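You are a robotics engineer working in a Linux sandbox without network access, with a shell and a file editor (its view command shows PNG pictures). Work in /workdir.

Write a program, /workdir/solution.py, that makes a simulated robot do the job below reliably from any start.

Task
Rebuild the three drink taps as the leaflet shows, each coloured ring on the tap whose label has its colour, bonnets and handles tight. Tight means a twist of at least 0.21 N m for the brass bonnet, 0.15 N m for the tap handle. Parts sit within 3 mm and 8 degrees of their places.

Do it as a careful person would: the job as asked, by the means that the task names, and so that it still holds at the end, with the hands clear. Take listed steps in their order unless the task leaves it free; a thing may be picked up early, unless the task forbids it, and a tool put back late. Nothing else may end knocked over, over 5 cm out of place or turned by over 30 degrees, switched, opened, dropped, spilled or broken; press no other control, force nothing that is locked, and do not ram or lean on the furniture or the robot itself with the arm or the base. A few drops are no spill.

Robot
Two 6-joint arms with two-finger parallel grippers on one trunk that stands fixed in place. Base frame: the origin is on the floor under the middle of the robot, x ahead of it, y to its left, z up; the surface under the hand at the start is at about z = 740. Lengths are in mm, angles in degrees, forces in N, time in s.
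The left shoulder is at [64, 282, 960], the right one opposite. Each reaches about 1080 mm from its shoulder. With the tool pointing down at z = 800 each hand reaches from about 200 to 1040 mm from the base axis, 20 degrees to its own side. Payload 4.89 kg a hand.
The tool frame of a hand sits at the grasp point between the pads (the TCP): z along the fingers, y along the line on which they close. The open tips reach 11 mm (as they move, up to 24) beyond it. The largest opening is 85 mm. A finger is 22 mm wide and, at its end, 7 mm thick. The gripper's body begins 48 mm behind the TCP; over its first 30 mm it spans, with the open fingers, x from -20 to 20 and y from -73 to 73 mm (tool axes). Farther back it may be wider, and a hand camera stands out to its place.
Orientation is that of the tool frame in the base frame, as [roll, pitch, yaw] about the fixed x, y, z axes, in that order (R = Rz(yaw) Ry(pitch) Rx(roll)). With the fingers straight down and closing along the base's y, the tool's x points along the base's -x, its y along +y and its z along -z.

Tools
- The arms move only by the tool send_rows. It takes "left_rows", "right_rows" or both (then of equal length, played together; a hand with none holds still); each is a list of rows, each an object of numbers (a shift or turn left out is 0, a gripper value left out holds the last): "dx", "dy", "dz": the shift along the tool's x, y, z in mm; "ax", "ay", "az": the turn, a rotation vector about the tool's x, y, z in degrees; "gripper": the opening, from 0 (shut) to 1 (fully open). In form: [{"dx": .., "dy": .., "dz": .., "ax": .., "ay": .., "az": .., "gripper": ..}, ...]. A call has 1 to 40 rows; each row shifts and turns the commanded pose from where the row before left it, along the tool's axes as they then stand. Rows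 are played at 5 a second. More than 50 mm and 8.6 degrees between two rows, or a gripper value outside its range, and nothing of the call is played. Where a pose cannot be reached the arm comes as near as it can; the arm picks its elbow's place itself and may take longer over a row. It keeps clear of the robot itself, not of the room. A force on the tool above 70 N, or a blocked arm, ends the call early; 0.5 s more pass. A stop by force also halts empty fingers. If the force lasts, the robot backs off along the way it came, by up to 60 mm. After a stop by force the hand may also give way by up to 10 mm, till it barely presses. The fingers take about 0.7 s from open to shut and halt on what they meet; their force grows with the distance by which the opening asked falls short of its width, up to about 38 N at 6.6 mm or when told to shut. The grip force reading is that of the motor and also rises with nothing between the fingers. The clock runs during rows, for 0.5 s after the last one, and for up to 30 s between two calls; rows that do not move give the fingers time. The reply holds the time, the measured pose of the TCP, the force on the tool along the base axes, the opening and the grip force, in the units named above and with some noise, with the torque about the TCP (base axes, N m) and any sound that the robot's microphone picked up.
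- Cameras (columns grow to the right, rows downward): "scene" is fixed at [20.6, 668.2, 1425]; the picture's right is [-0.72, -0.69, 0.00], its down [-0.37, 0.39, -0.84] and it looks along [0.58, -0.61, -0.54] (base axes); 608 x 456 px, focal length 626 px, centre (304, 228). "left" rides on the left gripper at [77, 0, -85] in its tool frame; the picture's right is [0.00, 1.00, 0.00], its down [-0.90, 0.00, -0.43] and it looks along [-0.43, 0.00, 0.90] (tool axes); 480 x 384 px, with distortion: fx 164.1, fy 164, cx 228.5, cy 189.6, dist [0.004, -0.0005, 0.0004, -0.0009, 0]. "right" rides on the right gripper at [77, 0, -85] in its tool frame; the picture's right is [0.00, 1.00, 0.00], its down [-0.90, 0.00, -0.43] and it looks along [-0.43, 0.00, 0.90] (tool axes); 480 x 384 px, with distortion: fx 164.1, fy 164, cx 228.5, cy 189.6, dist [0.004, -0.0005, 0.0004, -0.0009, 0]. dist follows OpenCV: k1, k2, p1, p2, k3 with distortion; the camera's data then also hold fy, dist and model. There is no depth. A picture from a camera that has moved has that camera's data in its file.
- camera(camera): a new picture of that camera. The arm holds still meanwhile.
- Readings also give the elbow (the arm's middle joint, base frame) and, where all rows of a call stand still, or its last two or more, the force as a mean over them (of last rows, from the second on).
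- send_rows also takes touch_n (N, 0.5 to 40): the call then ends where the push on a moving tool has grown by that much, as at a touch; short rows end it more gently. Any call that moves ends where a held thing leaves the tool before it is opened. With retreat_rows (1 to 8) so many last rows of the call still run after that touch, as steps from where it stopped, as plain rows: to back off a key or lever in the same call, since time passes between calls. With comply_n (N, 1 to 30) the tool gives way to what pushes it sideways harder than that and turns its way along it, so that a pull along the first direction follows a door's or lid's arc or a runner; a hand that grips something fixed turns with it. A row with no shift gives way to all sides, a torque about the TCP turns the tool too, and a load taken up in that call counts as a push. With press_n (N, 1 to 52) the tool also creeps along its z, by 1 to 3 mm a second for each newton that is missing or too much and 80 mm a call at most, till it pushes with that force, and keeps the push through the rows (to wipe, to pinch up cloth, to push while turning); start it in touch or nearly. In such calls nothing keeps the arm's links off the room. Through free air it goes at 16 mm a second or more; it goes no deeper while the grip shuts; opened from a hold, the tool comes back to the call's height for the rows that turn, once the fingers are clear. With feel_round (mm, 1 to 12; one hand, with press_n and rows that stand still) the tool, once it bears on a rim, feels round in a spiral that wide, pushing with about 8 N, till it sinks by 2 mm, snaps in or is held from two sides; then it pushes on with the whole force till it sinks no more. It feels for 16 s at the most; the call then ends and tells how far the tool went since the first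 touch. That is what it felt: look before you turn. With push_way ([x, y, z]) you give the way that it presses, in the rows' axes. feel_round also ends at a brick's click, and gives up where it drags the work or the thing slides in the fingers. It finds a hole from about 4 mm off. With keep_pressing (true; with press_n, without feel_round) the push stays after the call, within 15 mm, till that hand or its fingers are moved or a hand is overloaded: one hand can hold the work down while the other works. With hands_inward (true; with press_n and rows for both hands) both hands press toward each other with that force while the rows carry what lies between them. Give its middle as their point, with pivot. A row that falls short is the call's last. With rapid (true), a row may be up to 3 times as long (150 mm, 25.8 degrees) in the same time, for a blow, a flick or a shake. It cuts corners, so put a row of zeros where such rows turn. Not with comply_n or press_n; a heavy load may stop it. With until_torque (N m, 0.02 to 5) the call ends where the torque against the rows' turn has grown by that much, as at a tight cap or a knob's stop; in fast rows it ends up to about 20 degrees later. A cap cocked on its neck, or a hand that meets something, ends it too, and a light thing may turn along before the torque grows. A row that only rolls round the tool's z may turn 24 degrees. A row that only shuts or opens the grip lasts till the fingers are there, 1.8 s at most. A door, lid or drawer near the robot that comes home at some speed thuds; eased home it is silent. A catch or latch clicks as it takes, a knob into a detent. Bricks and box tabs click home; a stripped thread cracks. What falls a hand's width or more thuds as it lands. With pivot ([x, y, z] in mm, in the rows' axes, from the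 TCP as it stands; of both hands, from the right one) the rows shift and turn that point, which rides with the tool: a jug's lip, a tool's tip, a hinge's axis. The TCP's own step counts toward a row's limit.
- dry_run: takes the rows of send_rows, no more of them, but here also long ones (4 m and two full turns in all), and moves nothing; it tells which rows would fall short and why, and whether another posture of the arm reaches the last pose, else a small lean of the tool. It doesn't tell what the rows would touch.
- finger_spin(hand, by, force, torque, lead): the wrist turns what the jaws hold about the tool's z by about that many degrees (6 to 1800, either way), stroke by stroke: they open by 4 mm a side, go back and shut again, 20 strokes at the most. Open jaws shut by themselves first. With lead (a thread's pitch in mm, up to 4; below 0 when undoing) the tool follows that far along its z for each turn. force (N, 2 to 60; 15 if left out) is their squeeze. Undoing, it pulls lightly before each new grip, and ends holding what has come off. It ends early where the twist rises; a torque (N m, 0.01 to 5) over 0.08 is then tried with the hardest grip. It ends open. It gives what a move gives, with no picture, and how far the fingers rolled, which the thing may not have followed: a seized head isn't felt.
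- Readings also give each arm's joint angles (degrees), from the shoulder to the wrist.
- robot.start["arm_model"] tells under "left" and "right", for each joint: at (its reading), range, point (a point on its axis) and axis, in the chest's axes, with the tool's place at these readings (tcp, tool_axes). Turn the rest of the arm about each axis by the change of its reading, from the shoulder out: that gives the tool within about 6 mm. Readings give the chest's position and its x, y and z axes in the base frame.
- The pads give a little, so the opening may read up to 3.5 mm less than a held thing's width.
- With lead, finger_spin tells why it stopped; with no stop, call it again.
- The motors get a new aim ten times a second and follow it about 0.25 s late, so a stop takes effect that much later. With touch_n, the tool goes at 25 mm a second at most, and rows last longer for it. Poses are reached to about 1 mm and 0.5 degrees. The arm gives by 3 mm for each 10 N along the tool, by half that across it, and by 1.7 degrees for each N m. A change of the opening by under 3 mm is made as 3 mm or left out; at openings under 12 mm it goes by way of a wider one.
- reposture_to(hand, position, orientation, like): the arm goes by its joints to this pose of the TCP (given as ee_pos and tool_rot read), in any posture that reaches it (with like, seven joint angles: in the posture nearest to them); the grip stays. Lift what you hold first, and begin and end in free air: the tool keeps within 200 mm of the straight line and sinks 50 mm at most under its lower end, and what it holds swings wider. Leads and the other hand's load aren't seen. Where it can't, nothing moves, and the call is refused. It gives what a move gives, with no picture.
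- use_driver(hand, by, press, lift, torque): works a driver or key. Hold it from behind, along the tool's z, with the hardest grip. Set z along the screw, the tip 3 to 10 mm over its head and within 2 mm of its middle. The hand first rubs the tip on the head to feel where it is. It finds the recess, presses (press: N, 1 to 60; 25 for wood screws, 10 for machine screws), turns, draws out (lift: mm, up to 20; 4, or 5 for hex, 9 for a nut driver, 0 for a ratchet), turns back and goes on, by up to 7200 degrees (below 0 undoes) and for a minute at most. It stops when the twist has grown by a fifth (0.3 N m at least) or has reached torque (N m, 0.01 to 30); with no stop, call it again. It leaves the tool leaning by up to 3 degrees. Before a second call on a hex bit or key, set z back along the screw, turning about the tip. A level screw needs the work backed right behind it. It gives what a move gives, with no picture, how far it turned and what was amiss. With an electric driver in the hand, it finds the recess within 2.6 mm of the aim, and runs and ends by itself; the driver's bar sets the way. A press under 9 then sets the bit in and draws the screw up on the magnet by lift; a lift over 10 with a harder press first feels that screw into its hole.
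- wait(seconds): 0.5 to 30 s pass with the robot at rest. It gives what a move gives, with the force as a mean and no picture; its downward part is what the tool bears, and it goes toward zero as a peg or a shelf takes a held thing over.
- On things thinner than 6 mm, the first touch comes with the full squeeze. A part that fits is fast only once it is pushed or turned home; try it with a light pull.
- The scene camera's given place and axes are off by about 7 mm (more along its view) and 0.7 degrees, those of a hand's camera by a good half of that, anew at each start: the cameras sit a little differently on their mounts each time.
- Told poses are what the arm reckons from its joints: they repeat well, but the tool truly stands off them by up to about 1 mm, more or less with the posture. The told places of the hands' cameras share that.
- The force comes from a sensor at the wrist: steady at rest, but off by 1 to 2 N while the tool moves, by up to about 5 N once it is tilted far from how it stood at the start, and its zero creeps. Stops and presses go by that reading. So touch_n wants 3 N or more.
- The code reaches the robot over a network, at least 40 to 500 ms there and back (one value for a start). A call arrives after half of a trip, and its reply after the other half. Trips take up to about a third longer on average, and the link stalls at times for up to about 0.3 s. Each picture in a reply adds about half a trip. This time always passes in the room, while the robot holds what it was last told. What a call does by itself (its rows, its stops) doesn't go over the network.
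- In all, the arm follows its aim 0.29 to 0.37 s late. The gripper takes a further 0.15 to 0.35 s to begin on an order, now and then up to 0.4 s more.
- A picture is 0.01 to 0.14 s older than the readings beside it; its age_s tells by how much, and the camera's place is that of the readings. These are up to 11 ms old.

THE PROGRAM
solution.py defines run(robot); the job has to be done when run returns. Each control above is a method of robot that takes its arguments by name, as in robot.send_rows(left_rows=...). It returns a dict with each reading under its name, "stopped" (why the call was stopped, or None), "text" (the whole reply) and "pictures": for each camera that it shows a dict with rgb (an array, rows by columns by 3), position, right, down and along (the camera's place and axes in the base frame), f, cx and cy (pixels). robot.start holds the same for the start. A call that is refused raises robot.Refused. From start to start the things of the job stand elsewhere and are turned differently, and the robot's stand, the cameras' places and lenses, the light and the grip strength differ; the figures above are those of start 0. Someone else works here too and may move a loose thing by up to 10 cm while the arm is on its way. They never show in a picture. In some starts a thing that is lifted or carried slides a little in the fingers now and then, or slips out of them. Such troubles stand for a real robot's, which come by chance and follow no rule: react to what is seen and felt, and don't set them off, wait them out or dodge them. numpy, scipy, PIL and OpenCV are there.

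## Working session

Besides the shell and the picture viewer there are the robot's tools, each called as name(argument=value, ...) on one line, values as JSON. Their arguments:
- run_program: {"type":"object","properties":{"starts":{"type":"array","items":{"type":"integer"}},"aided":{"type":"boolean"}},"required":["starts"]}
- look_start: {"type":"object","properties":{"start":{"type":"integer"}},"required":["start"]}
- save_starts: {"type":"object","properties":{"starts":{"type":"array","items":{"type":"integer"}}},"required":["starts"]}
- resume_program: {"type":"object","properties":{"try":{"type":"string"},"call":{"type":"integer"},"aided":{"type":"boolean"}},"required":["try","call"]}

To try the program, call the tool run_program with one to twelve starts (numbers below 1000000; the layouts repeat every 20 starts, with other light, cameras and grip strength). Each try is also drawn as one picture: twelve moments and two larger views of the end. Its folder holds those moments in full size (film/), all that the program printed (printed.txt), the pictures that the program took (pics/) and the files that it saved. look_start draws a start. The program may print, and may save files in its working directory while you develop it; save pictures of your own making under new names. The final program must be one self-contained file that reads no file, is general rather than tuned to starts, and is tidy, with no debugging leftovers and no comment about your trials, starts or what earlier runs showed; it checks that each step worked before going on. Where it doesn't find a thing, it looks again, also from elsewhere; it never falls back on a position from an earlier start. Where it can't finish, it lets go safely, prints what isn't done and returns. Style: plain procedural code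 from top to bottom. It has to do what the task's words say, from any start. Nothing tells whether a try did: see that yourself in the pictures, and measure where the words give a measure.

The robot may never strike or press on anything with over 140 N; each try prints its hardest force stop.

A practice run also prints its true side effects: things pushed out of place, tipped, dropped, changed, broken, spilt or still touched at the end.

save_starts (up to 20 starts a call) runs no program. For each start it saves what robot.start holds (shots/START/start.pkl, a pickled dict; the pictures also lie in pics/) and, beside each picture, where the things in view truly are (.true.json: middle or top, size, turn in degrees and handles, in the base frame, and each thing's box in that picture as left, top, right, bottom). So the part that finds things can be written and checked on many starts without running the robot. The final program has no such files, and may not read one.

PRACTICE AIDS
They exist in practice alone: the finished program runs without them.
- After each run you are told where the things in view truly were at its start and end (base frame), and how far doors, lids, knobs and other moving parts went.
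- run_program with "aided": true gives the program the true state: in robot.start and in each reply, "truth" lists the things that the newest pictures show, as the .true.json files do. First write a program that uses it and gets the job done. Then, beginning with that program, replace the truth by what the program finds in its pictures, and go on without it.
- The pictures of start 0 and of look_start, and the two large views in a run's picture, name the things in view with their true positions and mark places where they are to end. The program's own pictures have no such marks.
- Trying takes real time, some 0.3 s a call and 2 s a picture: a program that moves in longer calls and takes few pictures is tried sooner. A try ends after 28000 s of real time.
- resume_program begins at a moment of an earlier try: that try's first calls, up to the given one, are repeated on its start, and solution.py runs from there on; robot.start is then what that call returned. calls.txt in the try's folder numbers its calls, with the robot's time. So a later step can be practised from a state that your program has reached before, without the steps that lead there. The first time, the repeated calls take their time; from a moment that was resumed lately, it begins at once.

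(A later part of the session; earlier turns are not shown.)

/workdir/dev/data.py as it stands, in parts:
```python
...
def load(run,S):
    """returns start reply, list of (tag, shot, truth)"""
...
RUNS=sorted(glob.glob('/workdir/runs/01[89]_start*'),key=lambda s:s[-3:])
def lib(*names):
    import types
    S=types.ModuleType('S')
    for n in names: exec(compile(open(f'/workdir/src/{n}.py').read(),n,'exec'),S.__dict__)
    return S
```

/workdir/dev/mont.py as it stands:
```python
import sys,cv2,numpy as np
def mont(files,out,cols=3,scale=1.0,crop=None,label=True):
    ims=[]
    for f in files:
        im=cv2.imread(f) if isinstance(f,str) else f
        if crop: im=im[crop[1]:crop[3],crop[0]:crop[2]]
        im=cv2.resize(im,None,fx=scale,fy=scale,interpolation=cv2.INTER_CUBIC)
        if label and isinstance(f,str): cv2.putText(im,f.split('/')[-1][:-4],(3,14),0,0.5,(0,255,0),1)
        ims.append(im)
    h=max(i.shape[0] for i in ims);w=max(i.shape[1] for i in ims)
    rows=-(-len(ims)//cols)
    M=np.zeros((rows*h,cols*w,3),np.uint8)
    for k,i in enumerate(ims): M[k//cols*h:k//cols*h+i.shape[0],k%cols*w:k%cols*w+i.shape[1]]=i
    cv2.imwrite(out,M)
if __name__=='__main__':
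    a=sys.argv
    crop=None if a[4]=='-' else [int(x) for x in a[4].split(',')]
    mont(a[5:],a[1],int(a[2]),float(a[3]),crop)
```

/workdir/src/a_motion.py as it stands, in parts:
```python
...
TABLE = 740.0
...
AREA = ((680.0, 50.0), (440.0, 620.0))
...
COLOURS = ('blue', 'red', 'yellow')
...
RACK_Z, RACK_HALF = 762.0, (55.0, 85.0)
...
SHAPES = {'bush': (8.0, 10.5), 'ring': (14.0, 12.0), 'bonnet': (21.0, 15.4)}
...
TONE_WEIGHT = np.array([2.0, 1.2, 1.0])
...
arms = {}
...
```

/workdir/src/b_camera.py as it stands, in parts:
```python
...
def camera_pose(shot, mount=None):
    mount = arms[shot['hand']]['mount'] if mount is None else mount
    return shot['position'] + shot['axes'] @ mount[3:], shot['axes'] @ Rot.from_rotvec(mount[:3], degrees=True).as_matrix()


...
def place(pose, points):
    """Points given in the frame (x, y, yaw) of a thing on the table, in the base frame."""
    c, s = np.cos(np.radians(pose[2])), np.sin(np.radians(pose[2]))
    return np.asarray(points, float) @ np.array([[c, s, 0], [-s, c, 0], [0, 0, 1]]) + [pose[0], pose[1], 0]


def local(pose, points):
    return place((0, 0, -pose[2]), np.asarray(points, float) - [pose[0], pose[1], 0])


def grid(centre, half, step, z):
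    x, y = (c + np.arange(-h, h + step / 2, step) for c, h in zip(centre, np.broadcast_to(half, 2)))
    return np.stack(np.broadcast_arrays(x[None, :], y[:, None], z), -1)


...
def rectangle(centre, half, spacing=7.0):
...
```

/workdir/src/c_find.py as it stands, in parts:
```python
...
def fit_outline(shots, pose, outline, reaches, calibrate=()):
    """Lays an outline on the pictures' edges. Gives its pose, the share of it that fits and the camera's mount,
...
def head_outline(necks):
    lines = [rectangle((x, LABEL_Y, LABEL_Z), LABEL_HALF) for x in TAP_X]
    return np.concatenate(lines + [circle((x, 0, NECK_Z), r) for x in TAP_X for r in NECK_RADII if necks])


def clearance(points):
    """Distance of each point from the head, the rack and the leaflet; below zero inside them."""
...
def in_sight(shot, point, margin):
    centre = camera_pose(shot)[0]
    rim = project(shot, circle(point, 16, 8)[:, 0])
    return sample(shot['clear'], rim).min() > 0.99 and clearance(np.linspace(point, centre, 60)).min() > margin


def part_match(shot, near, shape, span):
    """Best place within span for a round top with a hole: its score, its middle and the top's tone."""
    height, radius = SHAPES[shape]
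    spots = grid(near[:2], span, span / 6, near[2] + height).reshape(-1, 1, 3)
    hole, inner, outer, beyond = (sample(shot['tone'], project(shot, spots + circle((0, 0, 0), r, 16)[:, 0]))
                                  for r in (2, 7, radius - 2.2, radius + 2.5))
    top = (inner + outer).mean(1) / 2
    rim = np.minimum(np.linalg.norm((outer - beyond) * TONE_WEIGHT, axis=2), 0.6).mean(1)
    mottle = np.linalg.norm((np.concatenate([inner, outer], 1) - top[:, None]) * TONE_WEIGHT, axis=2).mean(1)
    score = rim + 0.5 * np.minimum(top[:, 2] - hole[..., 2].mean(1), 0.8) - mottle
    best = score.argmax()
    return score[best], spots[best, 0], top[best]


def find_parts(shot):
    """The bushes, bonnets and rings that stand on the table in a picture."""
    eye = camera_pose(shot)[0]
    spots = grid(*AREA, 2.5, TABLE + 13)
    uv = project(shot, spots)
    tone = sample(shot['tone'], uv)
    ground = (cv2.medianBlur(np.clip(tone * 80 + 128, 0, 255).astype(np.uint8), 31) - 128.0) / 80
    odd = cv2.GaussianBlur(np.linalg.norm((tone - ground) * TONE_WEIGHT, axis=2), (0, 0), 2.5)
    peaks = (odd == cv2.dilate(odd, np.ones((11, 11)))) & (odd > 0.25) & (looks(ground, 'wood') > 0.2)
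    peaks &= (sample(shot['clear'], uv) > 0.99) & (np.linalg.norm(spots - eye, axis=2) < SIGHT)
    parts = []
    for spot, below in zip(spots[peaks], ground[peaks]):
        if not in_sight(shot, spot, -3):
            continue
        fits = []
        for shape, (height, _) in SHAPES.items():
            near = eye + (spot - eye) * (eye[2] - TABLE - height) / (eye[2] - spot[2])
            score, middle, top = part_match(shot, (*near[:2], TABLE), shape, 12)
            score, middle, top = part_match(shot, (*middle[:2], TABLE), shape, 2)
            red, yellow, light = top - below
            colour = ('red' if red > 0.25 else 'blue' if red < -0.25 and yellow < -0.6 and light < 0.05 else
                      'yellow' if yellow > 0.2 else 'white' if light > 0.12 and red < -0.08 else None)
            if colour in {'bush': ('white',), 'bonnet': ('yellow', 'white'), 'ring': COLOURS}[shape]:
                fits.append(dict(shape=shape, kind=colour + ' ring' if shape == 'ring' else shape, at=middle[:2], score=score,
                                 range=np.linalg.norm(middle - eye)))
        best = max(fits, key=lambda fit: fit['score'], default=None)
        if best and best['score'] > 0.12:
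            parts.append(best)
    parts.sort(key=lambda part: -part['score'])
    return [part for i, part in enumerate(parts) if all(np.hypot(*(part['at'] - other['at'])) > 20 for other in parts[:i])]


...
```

View /workdir/v/m.png

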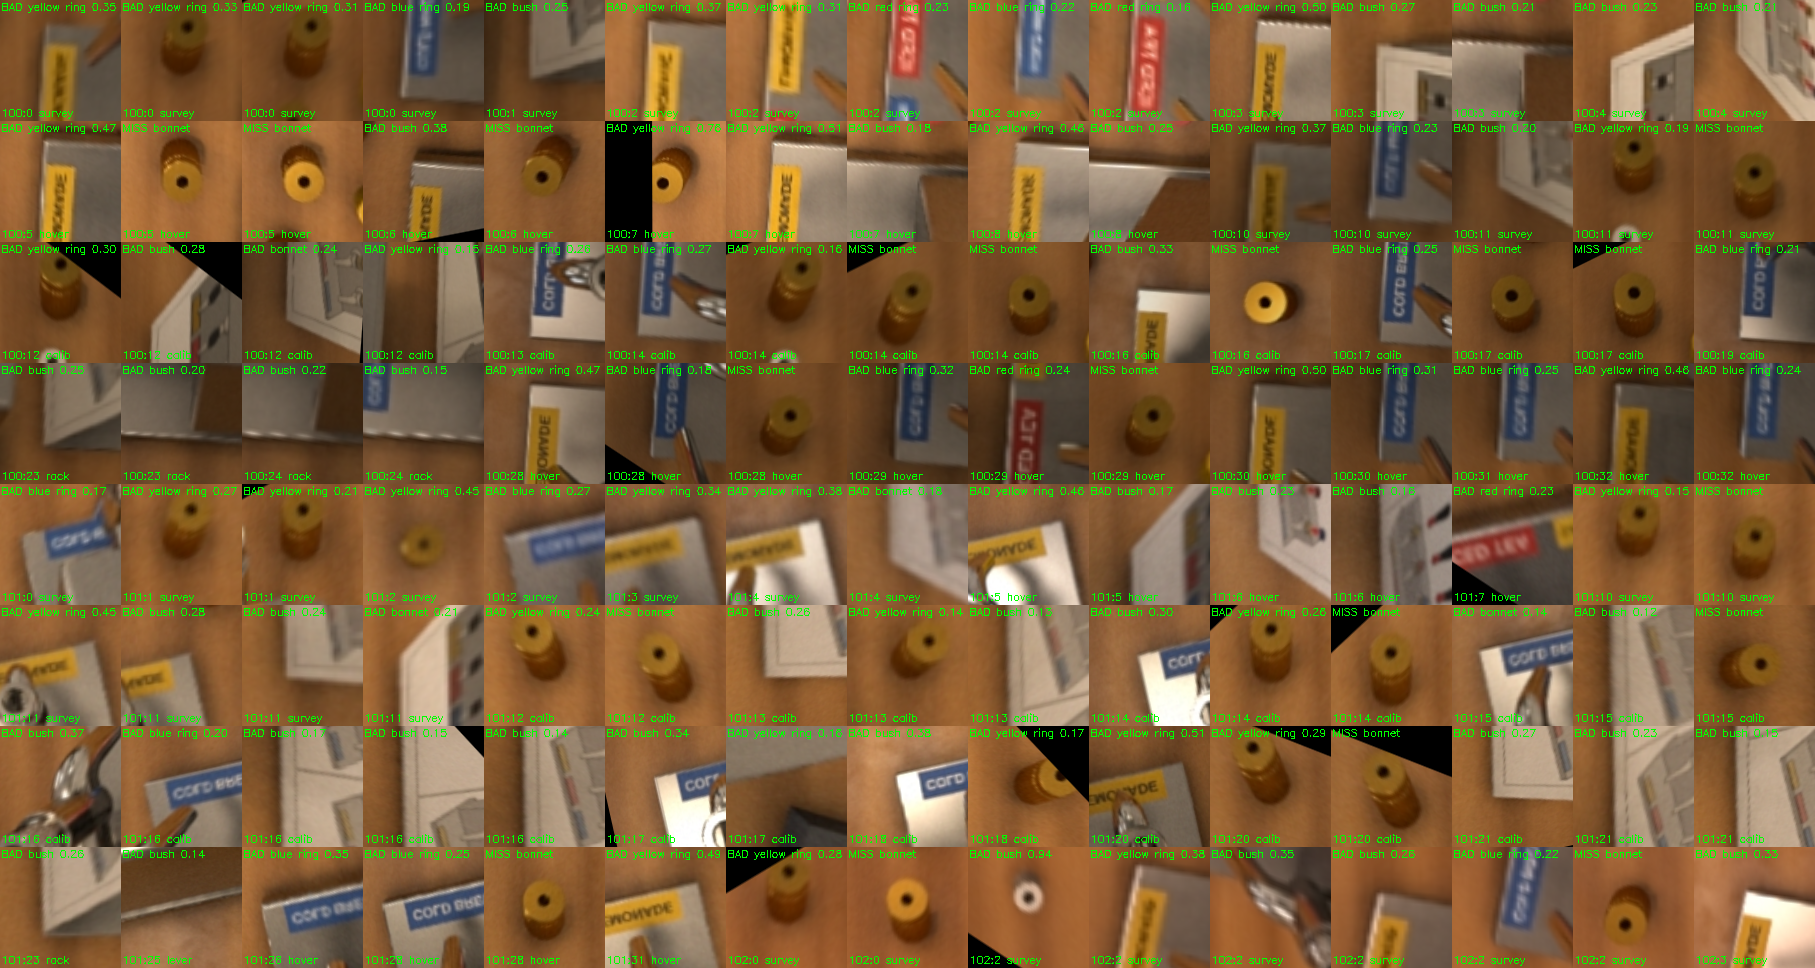

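```bash
cd /workdir && python - <<'EOF'
s=open('src/c_find.py').read()
s=s.replace("grid(near[:2], span, span / 6, near[2] + height)","grid(near[:2], span, span / 9, near[2] + height)")
s=s.replace('''        if not in_sight(shot, spot, -3):
            continue
        fits = []
        for shape, (height, _) in SHAPES.items():
            near = eye + (spot - eye) * (eye[2] - TABLE - height) / (eye[2] - spot[2])
            score, middle, top = part_match(shot, (*near[:2], TABLE), shape, 12)
''','''        if clearance(spot) < 3:
            continue
        fits = []
        for shape in SHAPES:
            score, middle, top = part_match(shot, (*spot[:2], TABLE), shape, 18)
''')
s=s.replace("'ring': COLOURS}[shape]:","'ring': COLOURS}[shape] and in_sight(shot, middle, 0):")
s=s.replace("best['score'] > 0.12","best['score'] > 0.4").replace("spots = grid(*AREA, 2.5, TABLE + 13)","spots = grid(*AREA, 2.5, TABLE + 9)")
open('src/c_find.py','w').write(s)
EOF
cd dev; python t2.py
```

```text
0.12253516668914467 1329 [0.42 0.51 0.67 0.89] 6 22
('hover', 'ring') 29 [-0.3  -0.01  0.02 -0.    0.9 ] [0.55 0.51 0.56 0.5  0.09] [1.28 1.11 1.15 1.   1.  ] 0.7291666666666666
('hover', 'bush') 25 [-0.17  0.09  0.    0.11  0.83] [0.51 0.43 0.55 0.44 0.13] [1.11 1.   0.99 0.97 1.  ] 0.5208333333333334
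('hover', 'bonnet') 26 [-0.04 -0.14 -0.01 -0.23  0.87] [0.48 0.48 0.53 0.43 0.13] [1.22 1.28 1.41 0.97 1.  ] 0.5208333333333334
('near', 'bush') 7 [-0.06  0.13 -0.03  0.01  0.82] [0.43 0.23 0.56 0.23 0.11] [0.72 0.44 0.97 0.37 1.  ] 0.625
('near', 'ring') 3 [-0.19 -0.24  0.15 -0.31  0.9 ] [0.75 0.37 0.53 0.44 0.09] [1.22 0.56 0.86 0.7  1.  ] 0.7708333333333334
```

View /workdir/v/m.png

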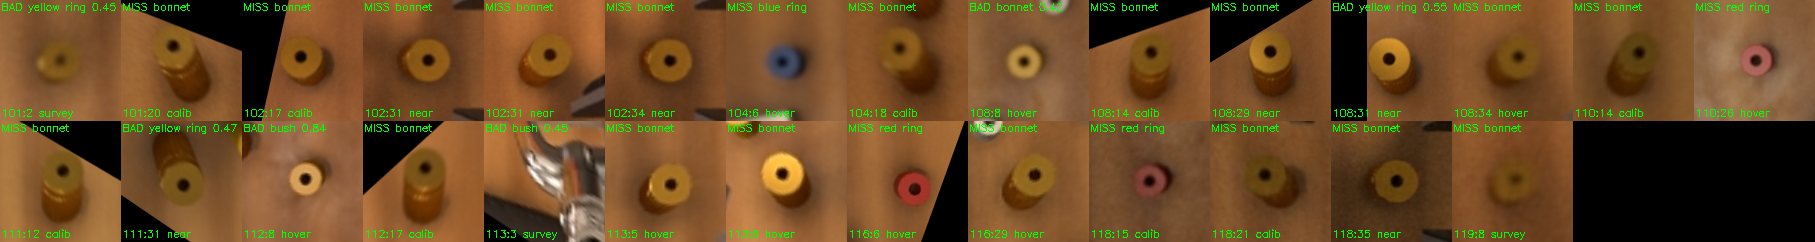

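```bash
cd /workdir && python - <<'EOF'
s=open('src/c_find.py').read()
s=s.replace('''            red, yellow, light = top - below
            colour = ('red' if red > 0.25 else 'blue' if red < -0.25 and yellow < -0.6 and light < 0.05 else
                      'yellow' if yellow > 0.2 else 'white' if light > 0.12 and red < -0.08 else None)
''','''            colour = colour_of(top - below)
''')
s=s.replace('''def part_match(''','''def colour_of(tone):
    return max(HUES, key=lambda name: np.dot(tone * TONE_WEIGHT, HUES[name]))


def part_match(''')
open('src/c_find.py','w').write(s)
s=open('src/a_motion.py').read()
s=s.replace('''SIGHT =''','''HUES = {'red': (0.98, -0.03, -0.2), 'blue': (-0.62, -0.74, -0.26), 'yellow': (-0.2, 0.95, 0.25), 'white': (-0.58, -0.68, 0.45)}
SIGHT =''')
open('src/a_motion.py','w').write(s)
EOF
cd dev; python t2.py | head -1; cat > t3.py <<'EOF'
from data import *
import time
S=lib('a_motion','b_camera','c_find'); globals().update({k:v for k,v in S.__dict__.items() if not k.startswith('__')})
cal=np.load('cal.npy'); np.set_printoptions(precision=2,suppress=True,linewidth=200); R=pickle.load(open('rough.pkl','rb')); rng=np.random.default_rng(0)
def calib(V,h):
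    arms['left']['mount']=np.zeros(6)
    h,sh,arms['left']['mount']=fit_outline(V[:4],h,head_outline(False),(8,6,5,4,3),range(3,6))
    h,sh,arms['left']['mount']=fit_outline(V,h,head_outline(True),(3,2,1.5,1.5),range(6))
    return h,sh,arms['left']['mount']
for run,x in zip(RUNS,cal):
    st,P=load(run,S); V=[s for t,s,_ in P if t=='calib']; t0=time.time()
    h,sh,m=calib(V,R[run][0]); line=f'{run[-3:]} {sh:.2f} {time.time()-t0:.1f}s '
    def inhand(m): # where a point at the fingertips appears
        s=V[0]; c,a=camera_pose(s,m); c0,a0=camera_pose(s,m0); p=s['tcp']+[0,0,-15]; d=a@(a0.T@(p-c0)); return (s['tool'].T@(c+d*(p[2]-c[2])/d[2]-p))[:2]
    m0=m.copy()
    for sub in ([0,1,2,3],[0,1,2,3,5,8],[0,1,2,3,4,5,6,8]):
        h2,s2,m2=calib([V[i] for i in sub],R[run][0]+rng.normal(0,1,3)*[3,3,1]); line+=f'| {s2:.2f} {h2-h} {inhand(m2)}'
    print(line); arms['left']['mount']=m0
    E=[fit_outline([s],h,head_outline(False),(3,2,1.5)) for s in V]
    print('   single',np.array([e[1] for e in E]),np.array([np.hypot(*(place(e[0],local(h,s['tcp']))-s['tcp'])[:2]) for e,s in zip(E,V)]))
    W=[s for t,s,_ in P if t in('rack','lever')]; rc=R[run][3]; r0=R[run][1].copy(); r0[2]=rc[2]+(r0[2]-rc[2]+90)%180-90
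    E=[fit_outline([s],r0,rectangle((0,0,RACK_Z),RACK_HALF),(8,5,3,2)) for s in W]
    print('   rack',*[f'{e[0]-rc} {e[1]:.2f}' for e in E])
EOF
python t3.py
```

```text
0.1198975988613662 1333 [0.42 0.51 0.67 0.89] 4 20
100 0.81 0.2s | 0.83 [-0.11 -0.09  7.64] [-0.11 -0.17]| 0.84 [-0.08 -0.04 -0.18] [ 0.03 -0.05]| 0.81 [-0.08 -0.   -0.15] [0.08 0.04]
   single [0.68 0.91 0.96 0.94 0.79 1.   0.88 0.87 0.79 0.88] [0.39 0.19 0.37 0.27 1.08 0.24 0.2  0.27 0.14 0.46]
   rack [-0.33  0.08  0.49] 0.72 [-0.21 -0.29  0.22] 0.73 [-0.05 -0.55  0.16] 0.55 [ 0.41 -2.2   2.5 ] 0.39
101 0.81 0.2s | 0.85 [-0.    0.02 -8.91] [-0.17 -0.1 ]| 0.82 [-0.02  0.   -6.53] [-0.08 -0.06]| 0.82 [-0.05 -0.    0.  ] [0.04 0.04]
   single [0.92 0.69 0.91 0.95 0.97 0.91 0.95 0.7  0.82 0.69] [0.37 0.44 0.22 0.32 0.4  0.19 0.18 0.04 0.32 0.2 ]
   rack [-0.35 -0.27  0.27] 0.77 [-0.3  -0.17  0.36] 0.64 [-0.98 -0.12  0.05] 0.45 [-0.14 -2.41  2.79] 0.46
102 0.79 0.1s | 0.79 [  0.07   0.15 -11.51] [-0.08 -0.15]| 0.82 [  0.08   0.17 -14.62] [-0.04  0.  ]| 0.80 [0.02 0.03 0.1 ] [-0.04  0.08]
   single [0.76 0.96 0.95 0.96 0.9  0.96 0.91 0.94 0.73 0.84] [0.32 0.1  0.15 0.31 0.27 0.2  0.17 0.12 0.6  0.15]
   rack [ 0.61 -0.45 -0.19] 0.67 [-0.14  0.18 -0.26] 0.56 [-0.15  0.48 -0.49] 0.63 [-1.24 -4.42 -0.36] 0.70
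103 0.79 0.2s | 0.81 [ 0.04  0.08 -1.37] [-0.07 -0.09]| 0.79 [0.   0.07 0.48] [-0.09 -0.01]| 0.76 [-0.    0.04  0.05] [-0.14 -0.05]
   single [0.83 0.95 0.8  0.55 0.75 0.85 0.69 0.96 0.87 1.  ] [0.54 0.21 0.5  0.99 0.29 0.95 0.13 0.14 0.54 0.08]
   rack [ 0.19  0.03 -0.37] 0.65 [ 0.46 -0.25 -0.18] 0.71 [ 0.12 -0.35 -0.02] 0.67 [ 0.21  0.66 -0.16] 0.80
104 0.71 0.2s | 0.76 [ 0.06  0.12 -0.63] [-0.24  0.09]| 0.73 [ -0.3   -0.28 -18.81] [-0.04  0.05]| 0.74 [-0.03  0.02 -0.09] [ 0.09 -0.06]
   single [0.92 0.71 0.62 0.82 0.78 0.71 0.81 0.82 0.91 0.83] [0.45 0.45 0.22 0.46 0.24 0.57 0.4  0.87 0.47 0.84]
   rack [ 0.74 -0.29 -0.1 ] 0.60 [ 0.41 -0.46  0.06] 0.56 [-0.04 -0.04 -0.16] 0.47 [-0.77 -1.81  2.37] 0.51
106 0.82 0.2s | 0.82 [-0.14 -0.14  6.39] [ 0.05 -0.03]| 0.84 [-0.02 -0.06  2.13] [ 0.11 -0.13]| 0.82 [ 0.02 -0.04  0.01] [ 0.08 -0.03]
   single [0.72 0.89 0.95 0.89 0.79 0.97 0.9  0.74 0.85 0.84] [0.07 0.32 0.23 0.24 0.8  0.13 0.36 1.2  0.32 0.36]
   rack [-0.7   0.83  0.13] 0.76 [-1.02 -0.06  0.09] 0.62 [-1.28  0.55  0.13] 0.56 [-1.15  1.38 -0.16] 0.82
108 0.72 0.2s | 0.78 [0.1  0.06 3.82] [-0.22 -0.16]| 0.74 [-0.08  0.02 -3.01] [-0.15 -0.04]| 0.75 [-0.01  0.01 -0.04] [ 0.01 -0.01]
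   single [0.83 0.67 0.86 0.96 0.97 0.77 0.92 0.57 0.75 0.73] [0.27 0.31 0.5  0.2  0.19 0.42 0.31 0.71 0.61 0.96]
   rack [ 0.01  0.48 -0.29] 0.72 [-0.37  0.63 -0.27] 0.64 [-0.17  0.85 -0.23] 0.63 [ 0.06  0.76 -0.46] 0.80
110 0.80 0.2s | 0.80 [-0.1   0.09 -6.85] [ 0.29 -0.21]| 0.82 [-0.02 -0.08  5.09] [0.08 0.01]| 0.81 [-0.02 -0.02 -0.02] [ 0.13 -0.14]
   single [0.65 0.94 0.94 0.89 0.76 1.   0.83 0.83 0.81 0.82] [0.17 0.44 0.19 0.36 1.28 0.22 0.08 0.44 0.31 0.78]
   rack [ 0.16  0.45 -0.22] 0.65 [ 0.39  0.07 -0.23] 0.77 [ 0.72  0.56 -0.29] 0.69 [-0.1   1.35 -0.33] 0.80
111 0.80 0.2s | 0.82 [-0.08 -0.03 16.38] [0.02 0.06]| 0.82 [-0.05 -0.02 13.31] [0.17 0.12]| 0.81 [-0.01 -0.   -0.08] [0.15 0.02]
   single [0.62 0.9  0.92 0.91 0.77 0.97 0.89 0.9  0.6  0.9 ] [0.37 0.13 0.24 0.67 0.83 0.12 0.27 0.38 0.54 0.3 ]
   rack [0.44 0.41 0.66] 0.68 [0.42 0.22 0.6 ] 0.65 [0.12 0.32 0.66] 0.59 [-0.45  1.05  0.58] 0.76
112 0.74 0.2s | 0.77 [-0.03  0.02 -9.15] [-0.39 -0.1 ]| 0.74 [  0.11  -0.05 -16.7 ] [-0.5  -0.28]| 0.72 [-0.03  0.05 -0.04] [-0.11 -0.02]
   single [0.79 0.95 0.8  0.59 0.51 0.75 0.5  0.96 0.77 0.97] [0.12 0.19 0.64 0.82 1.02 1.06 0.28 0.16 0.53 0.03]
   rack [-0.01  0.29  0.3 ] 0.65 [ 0.23 -0.59  0.31] 0.76 [ 0.26 -0.68  0.34] 0.64 [ 0.74 -1.9   2.59] 0.43
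113 0.81 0.2s | 0.83 [ 0.13 -0.06 -2.52] [-0.26 -0.07]| 0.82 [ 0.1   0.01 -3.85] [0.11 0.03]| 0.82 [ 0.06 -0.04  0.03] [ 0.03 -0.03]
   single [0.69 0.93 0.95 0.88 0.87 0.96 0.87 0.76 0.62 0.87] [0.64 0.19 0.27 0.15 0.69 0.1  0.15 1.98 0.59 0.56]
   rack [ 0.16  0.84 -0.14] 0.74 [-10.31  -2.69  -0.25] 0.50 [-0.34  0.53 -0.2 ] 0.68 [ 0.34 -1.16  2.07] 0.35
116 0.82 0.2s | 0.84 [  0.18  -0.   -24.57] [0.31 0.16]| 0.84 [  0.1    0.07 -19.13] [0.13 0.13]| 0.83 [ 0.01  0.02 -0.05] [ 0.04 -0.06]
   single [0.6  0.91 0.96 0.83 0.72 0.86 0.88 0.86 0.85 0.87] [0.42 0.41 0.11 0.42 1.28 0.2  0.41 0.36 0.4  0.34]
   rack [0.59 0.4  0.69] 0.65 [1.25 0.6  0.47] 0.77 [1.5  0.81 0.74] 0.58 [0.38 0.95 0.43] 0.78
118 0.80 0.2s | 0.80 [ 0.14 -0.36 14.02] [ 0.07 -0.11]| 0.81 [ 0.08 -0.12  5.09] [ 0.02 -0.08]| 0.79 [ 0.02  0.   -0.01] [ 0.09 -0.13]
   single [0.58 0.93 0.97 0.88 0.81 0.97 0.91 0.94 0.65 0.92] [0.52 0.17 0.31 0.15 0.57 0.22 0.27 0.76 0.45 0.58]
   rack [ 1.05 -0.64  0.66] 0.62 [ 0.24 -0.64  0.56] 0.64 [ 0.39 -0.02  0.32] 0.51 [ 0.63 -2.13  2.98] 0.42
119 0.73 0.2s | 0.75 [  0.12   0.36 -21.96] [-0.15 -0.06]| 0.76 [-0.08 -0.24 14.04] [-0.06 -0.08]| 0.75 [ 0.    0.01 -0.05] [0.07 0.04]
   single [0.6  0.85 0.91 0.84 0.79 0.91 0.72 0.73 0.85 0.84] [0.11 0.46 0.23 0.45 0.98 0.22 0.38 2.06 0.42 0.32]
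   rack [-0.21  0.06 -0.18] 0.64 [-0.2  -0.2  -0.28] 0.69 [-0.76 -0.29  0.05] 0.49 [0.56 0.85 0.02] 0.75
```

```bash
cd /workdir && ls -t dev/e*.py | head -20; cat dev/base.py | head -60; for f in $(ls -tr dev/e*.py | tail -9 | head -5); do echo "## $f"; cat $f; done
```

```text
dev/e16.py
dev/e15.py
dev/e14.py
dev/e13.py
dev/e12.py
dev/e11.py
dev/e10.py
dev/e9.py
dev/e8.py
dev/e7.py
dev/e6.py
dev/e5.py
dev/e4.py
dev/e3.py
dev/e2.py
dev/e1.py
import numpy as np, pickle, cv2
from scipy.spatial.transform import Rotation as Rot
def pose(r,h):
    return np.array(r[h+'_ee_pos'],float), Rot.from_euler('xyz',r[h+'_tool_rot'],degrees=True)
def down(yaw=0,pitch=0):
    return Rot.from_euler('z',yaw,degrees=True)*Rot.from_euler('y',pitch,degrees=True)*Rot.from_euler('y',180,degrees=True)
class Arm:
    def __init__(s,robot,h):
        s.robot=robot; s.h=h; s.r=robot.start; s.p,s.R=pose(robot.start,h)
    def rows(s,p,R,step=45,astep=8,g=None):
        p=np.array(p,float)
        rv=(s.R.inv()*R).as_rotvec(degrees=True)
        n=int(max(1,np.ceil(np.linalg.norm(p-s.p)/step),np.ceil(np.linalg.norm(rv)/astep)))
        rows=[];Rc=s.R
        for i in range(n):
            d=Rc.inv().apply((p-s.p)/n)
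            row=dict(dx=d[0],dy=d[1],dz=d[2],ax=rv[0]/n,ay=rv[1]/n,az=rv[2]/n)
            row={k:float(v) for k,v in row.items()}
            if g is not None: row['gripper']=g
            rows.append(row); Rc=Rc*Rot.from_rotvec(rv/n,degrees=True)
        return rows
    def go(s,p,R=None,step=45,g=None,**kw):
        R=s.R if R is None else R
        rows=s.rows(p,R,step=step,g=g)
        for i in range(0,len(rows),40):
            s.r=s.robot.send_rows(**{s.h+'_rows':rows[i:i+40]},**kw)
        s.p=np.array(p,float); s.R=R
        q,Q=pose(s.r,s.h)
        if s.r['stopped'] and 'line' in s.r['stopped']: s.p[2]=q[2]
        elif s.r['stopped'] or 'press_n' in kw: s.p,s.R=q,Q
        elif not kw and np.linalg.norm(q-s.p)>0.7: s.p=s.p+0.7*(q-s.p)
        print(s.h,'go',np.round(p,1),'->',s.r[s.h+'_ee_pos'],s.r[s.h+'_tool_rot'],s.r[s.h+'_contact_force'],s.r[s.h+'_width'],(s.r['stopped'] or '')[:90],s.r['time_s'])
        return s.r
    def grip(s,w):
        s.r=s.robot.send_rows(**{s.h+'_rows':[{'gripper':w/85.}]})
        print(s.h,'grip',w,s.r[s.h+'_ee_pos'],s.r[s.h+'_width'],s.r[s.h+'_finger_force'],s.r[s.h+'_contact_force'],s.r['stopped'],s.r['time_s'])
    def pic(s,cam=None):
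        r=s.robot.camera(camera=cam or s.h); return r
def extra(r):
    return {k:v for k,v in r.items() if k not in('text','truth','pictures','chest position','chest axes','left_elbow') and not k.startswith('right') and not k.startswith('stopped in')}
class Log:
    def __init__(s,robot):
        s.robot=robot; s.start=robot.start; s.Refused=robot.Refused; s.log=[('start',{},robot.start)]
    def __getattr__(s,n):
        f=getattr(s.robot,n)
        def g(**kw):
            r=f(**kw); s.log.append((n,kw,r)); return r
        return g
    def save(s):
        pickle.dump(s.log,open('log.pkl','wb'))
def run(robot):
    robot=Log(robot)
    try: main(robot)
    finally: robot.save()
## dev/e8.py
def main(robot):
    L=Arm(robot,'left')
    t=np.array([627.3,192.5])
    def tr(tag):
        r=L.pic(); print('TRUTH',tag,len(robot.log)-1,[(x['name'],x['centre'],x['yaw'],x['tilt'],x['foot_top_z']) for x in r['truth'] if np.hypot(*(np.array(x['centre'][:2])-t))<20 and ('bonnet' in x['name'] or 'handle' in x['name'] or 'lever' in x['name']) or 'head' in x['name']])
    def call(n,**kw):
        r=getattr(robot,n)(**kw); L.p,L.R=pose(r,'left'); L.r=r; print(n,{k:v for k,v in kw.items() if 'rows' not in k},extra(r)); return r
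    def pick(p,z,w):
        L.go([L.p[0],L.p[1],1000]); L.go([*p,1000],down(0),g=w/85); L.go([*p,820]); L.pic(); L.go([*p,z]); L.pic(); L.grip(0); L.pic(); L.go([*p,1000]); L.pic()
    def put(z0,z1,w,press=8):
        L.go([*t,1000],down(4)); L.go([*t,z0+15]); L.go([*t,z0]); tr('hover')
        r=L.go([*t,z1],step=2,touch_n=4); tr('touch')
        call('send_rows',left_rows=[{}]*5,press_n=press,feel_round=3); tr('felt')
        r=L.go([L.p[0],L.p[1],z1],step=2,touch_n=6); tr('down')
    def leave(w):
        L.grip(w); tr('open'); L.go([L.p[0],L.p[1],L.p[2]+50]); tr('up')

    def curve(lim,n=25):
        for k in range(n):
            r=robot.send_rows(left_rows=[{'az':1.5},{},{}]); print(k,r['left_tool_rot'],r['left_moment'],r['left_mean force'],r['left_width'],r['stopped'],[k for k in r if 'sound' in k or 'hear' in k])
            if k%5==4: tr('c')
            if abs(r['left_moment'][2])>lim: break
        L.p,L.R=pose(r,'left'); tr('c')
    def put2(z0,z1):
        L.go([*t,1020],down(4)); L.go([*t,z0+15]); L.go([*t,z0]); tr('hover')
        r=L.go([*t,z1],step=2,touch_n=4); tr('touch')
    curve(0.42)
    leave(50)
    pick((441,145),766,45); put2(923,870); leave(40)
    L.go([L.p[0],L.p[1],1000]); L.go([575,389,1000],down(99),g=50/85); L.go([575,389,900]); L.go([575,389,848]); L.grip(0); L.go([575,389,900],step=10); L.go([575,389,1020])
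    put2(982,940)
    for k in range(6):
        r=call('send_rows',left_rows=[{'az':20}]*(7 if k==0 else 14),press_n=4,until_torque=0.1); tr('man')
        if r['stopped']: break
        r=robot.send_rows(left_rows=[{'gripper':40/85}])
        r=robot.send_rows(left_rows=[{'az':-20}]*14); 
        r=robot.send_rows(left_rows=[{'gripper':0}])
    curve(0.35)
    leave(50)
## dev/e9.py
def main(robot):
    L=Arm(robot,'left')
    t=np.array([627.3,192.5])
    def tr(tag):
        r=L.pic(); print('TRUTH',tag,len(robot.log)-1,[(x['name'],x['centre'],x['yaw'],x['tilt'],x['foot_top_z']) for x in r['truth'] if np.hypot(*(np.array(x['centre'][:2])-t))<20 and ('bonnet' in x['name'] or 'handle' in x['name'] or 'lever' in x['name']) or 'head' in x['name']])
    def call(n,**kw):
        r=getattr(robot,n)(**kw); L.p,L.R=pose(r,'left'); L.r=r; print(n,{k:v for k,v in kw.items() if 'rows' not in k},extra(r)); return r
    def pick(p,z,w):
        L.go([L.p[0],L.p[1],1000]); L.go([*p,1000],down(0),g=w/85); L.go([*p,820]); L.pic(); L.go([*p,z]); L.pic(); L.grip(0); L.pic(); L.go([*p,1000]); L.pic()
    def put(z0,z1,w,press=8):
        L.go([*t,1000],down(4)); L.go([*t,z0+15]); L.go([*t,z0]); tr('hover')
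        r=L.go([*t,z1],step=2,touch_n=4); tr('touch')
        call('send_rows',left_rows=[{}]*5,press_n=press,feel_round=3); tr('felt')
        r=L.go([L.p[0],L.p[1],z1],step=2,touch_n=6); tr('down')
    def leave(w):
        L.grip(w); tr('open'); L.go([L.p[0],L.p[1],L.p[2]+50]); tr('up')

    def curve(lim,n=25):
        for k in range(n):
            r=robot.send_rows(left_rows=[{'az':1.5},{},{}]); print(k,r['left_tool_rot'],r['left_moment'],r['left_mean force'],r['left_width'],r['stopped'],[k for k in r if 'sound' in k or 'hear' in k])
            if k%5==4: tr('c')
            if abs(r['left_moment'][2])>lim: break
        L.p,L.R=pose(r,'left'); tr('c')
    def put2(z0,z1):
        L.go([*t,1020],down(4)); L.go([*t,z0+15]); L.go([*t,z0]); tr('hover')
        r=L.go([*t,z1],step=2,touch_n=4); tr('touch')

    call('send_rows',left_rows=[{}]*5,press_n=6,feel_round=3); tr('felt')
    for k in range(6):
        r=call('send_rows',left_rows=[{'az':20}]*(7 if k==0 else 14),press_n=4,until_torque=0.1); tr('man')
        if r['stopped']: break
        r=robot.send_rows(left_rows=[{'gripper':40/85}]+[{'az':-20}]*14); tr('open')
        r=robot.send_rows(left_rows=[{'gripper':0}])
    curve(0.35,20)
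    leave(50)
## dev/e10.py
def main(robot):
    L=Arm(robot,'left')
    t=np.array([627.3,192.5])
    def tr(tag):
        r=L.pic(); print('T',tag,[(x['name'][-6:],x['centre'],x['yaw'],x['tilt']) for x in r['truth'] if np.hypot(*(np.array(x['centre'][:2])-t))<20 or 'head' in x['name']])
    for k in range(60):
        r=robot.send_rows(left_rows=[{'az':3},{},{}]); print(k,r['left_tool_rot'][2],r['left_moment'],r['left_mean force'],r['left_width'],r['stopped'],[(k,r[k]) for k in r if 'sound' in k or 'hear' in k])
        if k%5==4: tr('c')
        if abs(r['left_moment'][2])>0.45: break
    tr('c')
    print(r['text'])
    robot.send_rows(left_rows=[{'gripper':50/85}]); tr('open')
## dev/e11.py
def main(robot):
    L=Arm(robot,'left')
    t=np.array([627.3,192.5])
    def tr(tag):
        r=L.pic(); print('T',tag,[(x['name'][-6:],x['centre'],x['yaw'],x['tilt']) for x in r['truth'] if np.hypot(*(np.array(x['centre'][:2])-t))<20 or 'head' in x['name']])
    def st(a):
        r=robot.send_rows(left_rows=[{'az':a},{},{}]); print(r['left_tool_rot'][2],r['left_moment'],r['left_mean force'],r['left_width'],r['stopped'],[(k,r[k]) for k in r if 'sound' in k or 'hear' in k]); return r
    for k in range(20):
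        r=st(3)
        if k%5==4: tr('c')
    for k in range(40):
        r=st(-3)
        if k%5==4: tr('c')
    robot.send_rows(left_rows=[{'gripper':50/85}]); tr('open')
## dev/e12.py
def main(robot):
    L=Arm(robot,'left')
    t=np.array([627.3,192.0])
    def tr(tag):
        r=L.pic(); print('T',tag,[(x['name'][-6:],x['centre'],x['yaw'],x['tilt']) for x in r['truth'] if np.hypot(*(np.array(x['centre'][:2])-t))<20])
    def st(a):
        r=robot.send_rows(left_rows=[{'az':a},{},{}]); print(r['left_tool_rot'][2],r['left_moment'],r['left_mean force'],r['left_ee_pos'][2],r['stopped']); return r
    L.go([L.p[0],L.p[1],1000]); L.go([575,389,1000],down(99),g=50/85); L.go([575,389,900]); L.go([575,389,848]); L.grip(0); L.go([575,389,900],step=10); L.go([575,389,1020])
    L.go([*t,1020],down(4)); L.go([*t,997]); L.go([*t,982]); L.go([*t,940],step=2,touch_n=4); tr('touch')
    r=robot.send_rows(left_rows=[{}]*5,press_n=6,feel_round=3); print(r['stopped'],r['left_ee_pos']); tr('felt')
    for k in range(7):
        r=robot.send_rows(left_rows=[{'az':20}]*(7 if k==0 else 14),press_n=3,until_torque=0.1); print(r['stopped'],r['left_ee_pos'],r['left_tool_rot'],r['left_moment'],r['time_s']); tr('man')
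        if r['stopped']: break
        r=robot.send_rows(left_rows=[{'gripper':40/85}]+[{'az':-20}]*14)
        r=robot.send_rows(left_rows=[{'gripper':0}])
    for k in range(30):
        r=st(3)
        if k%2==1: tr('c')
        if r['left_moment'][2]>.48: break
    tr('c')
    for k in range(10):
        r=st(-2); tr('b')
    robot.send_rows(left_rows=[{'gripper':50/85}]); tr('open')
```

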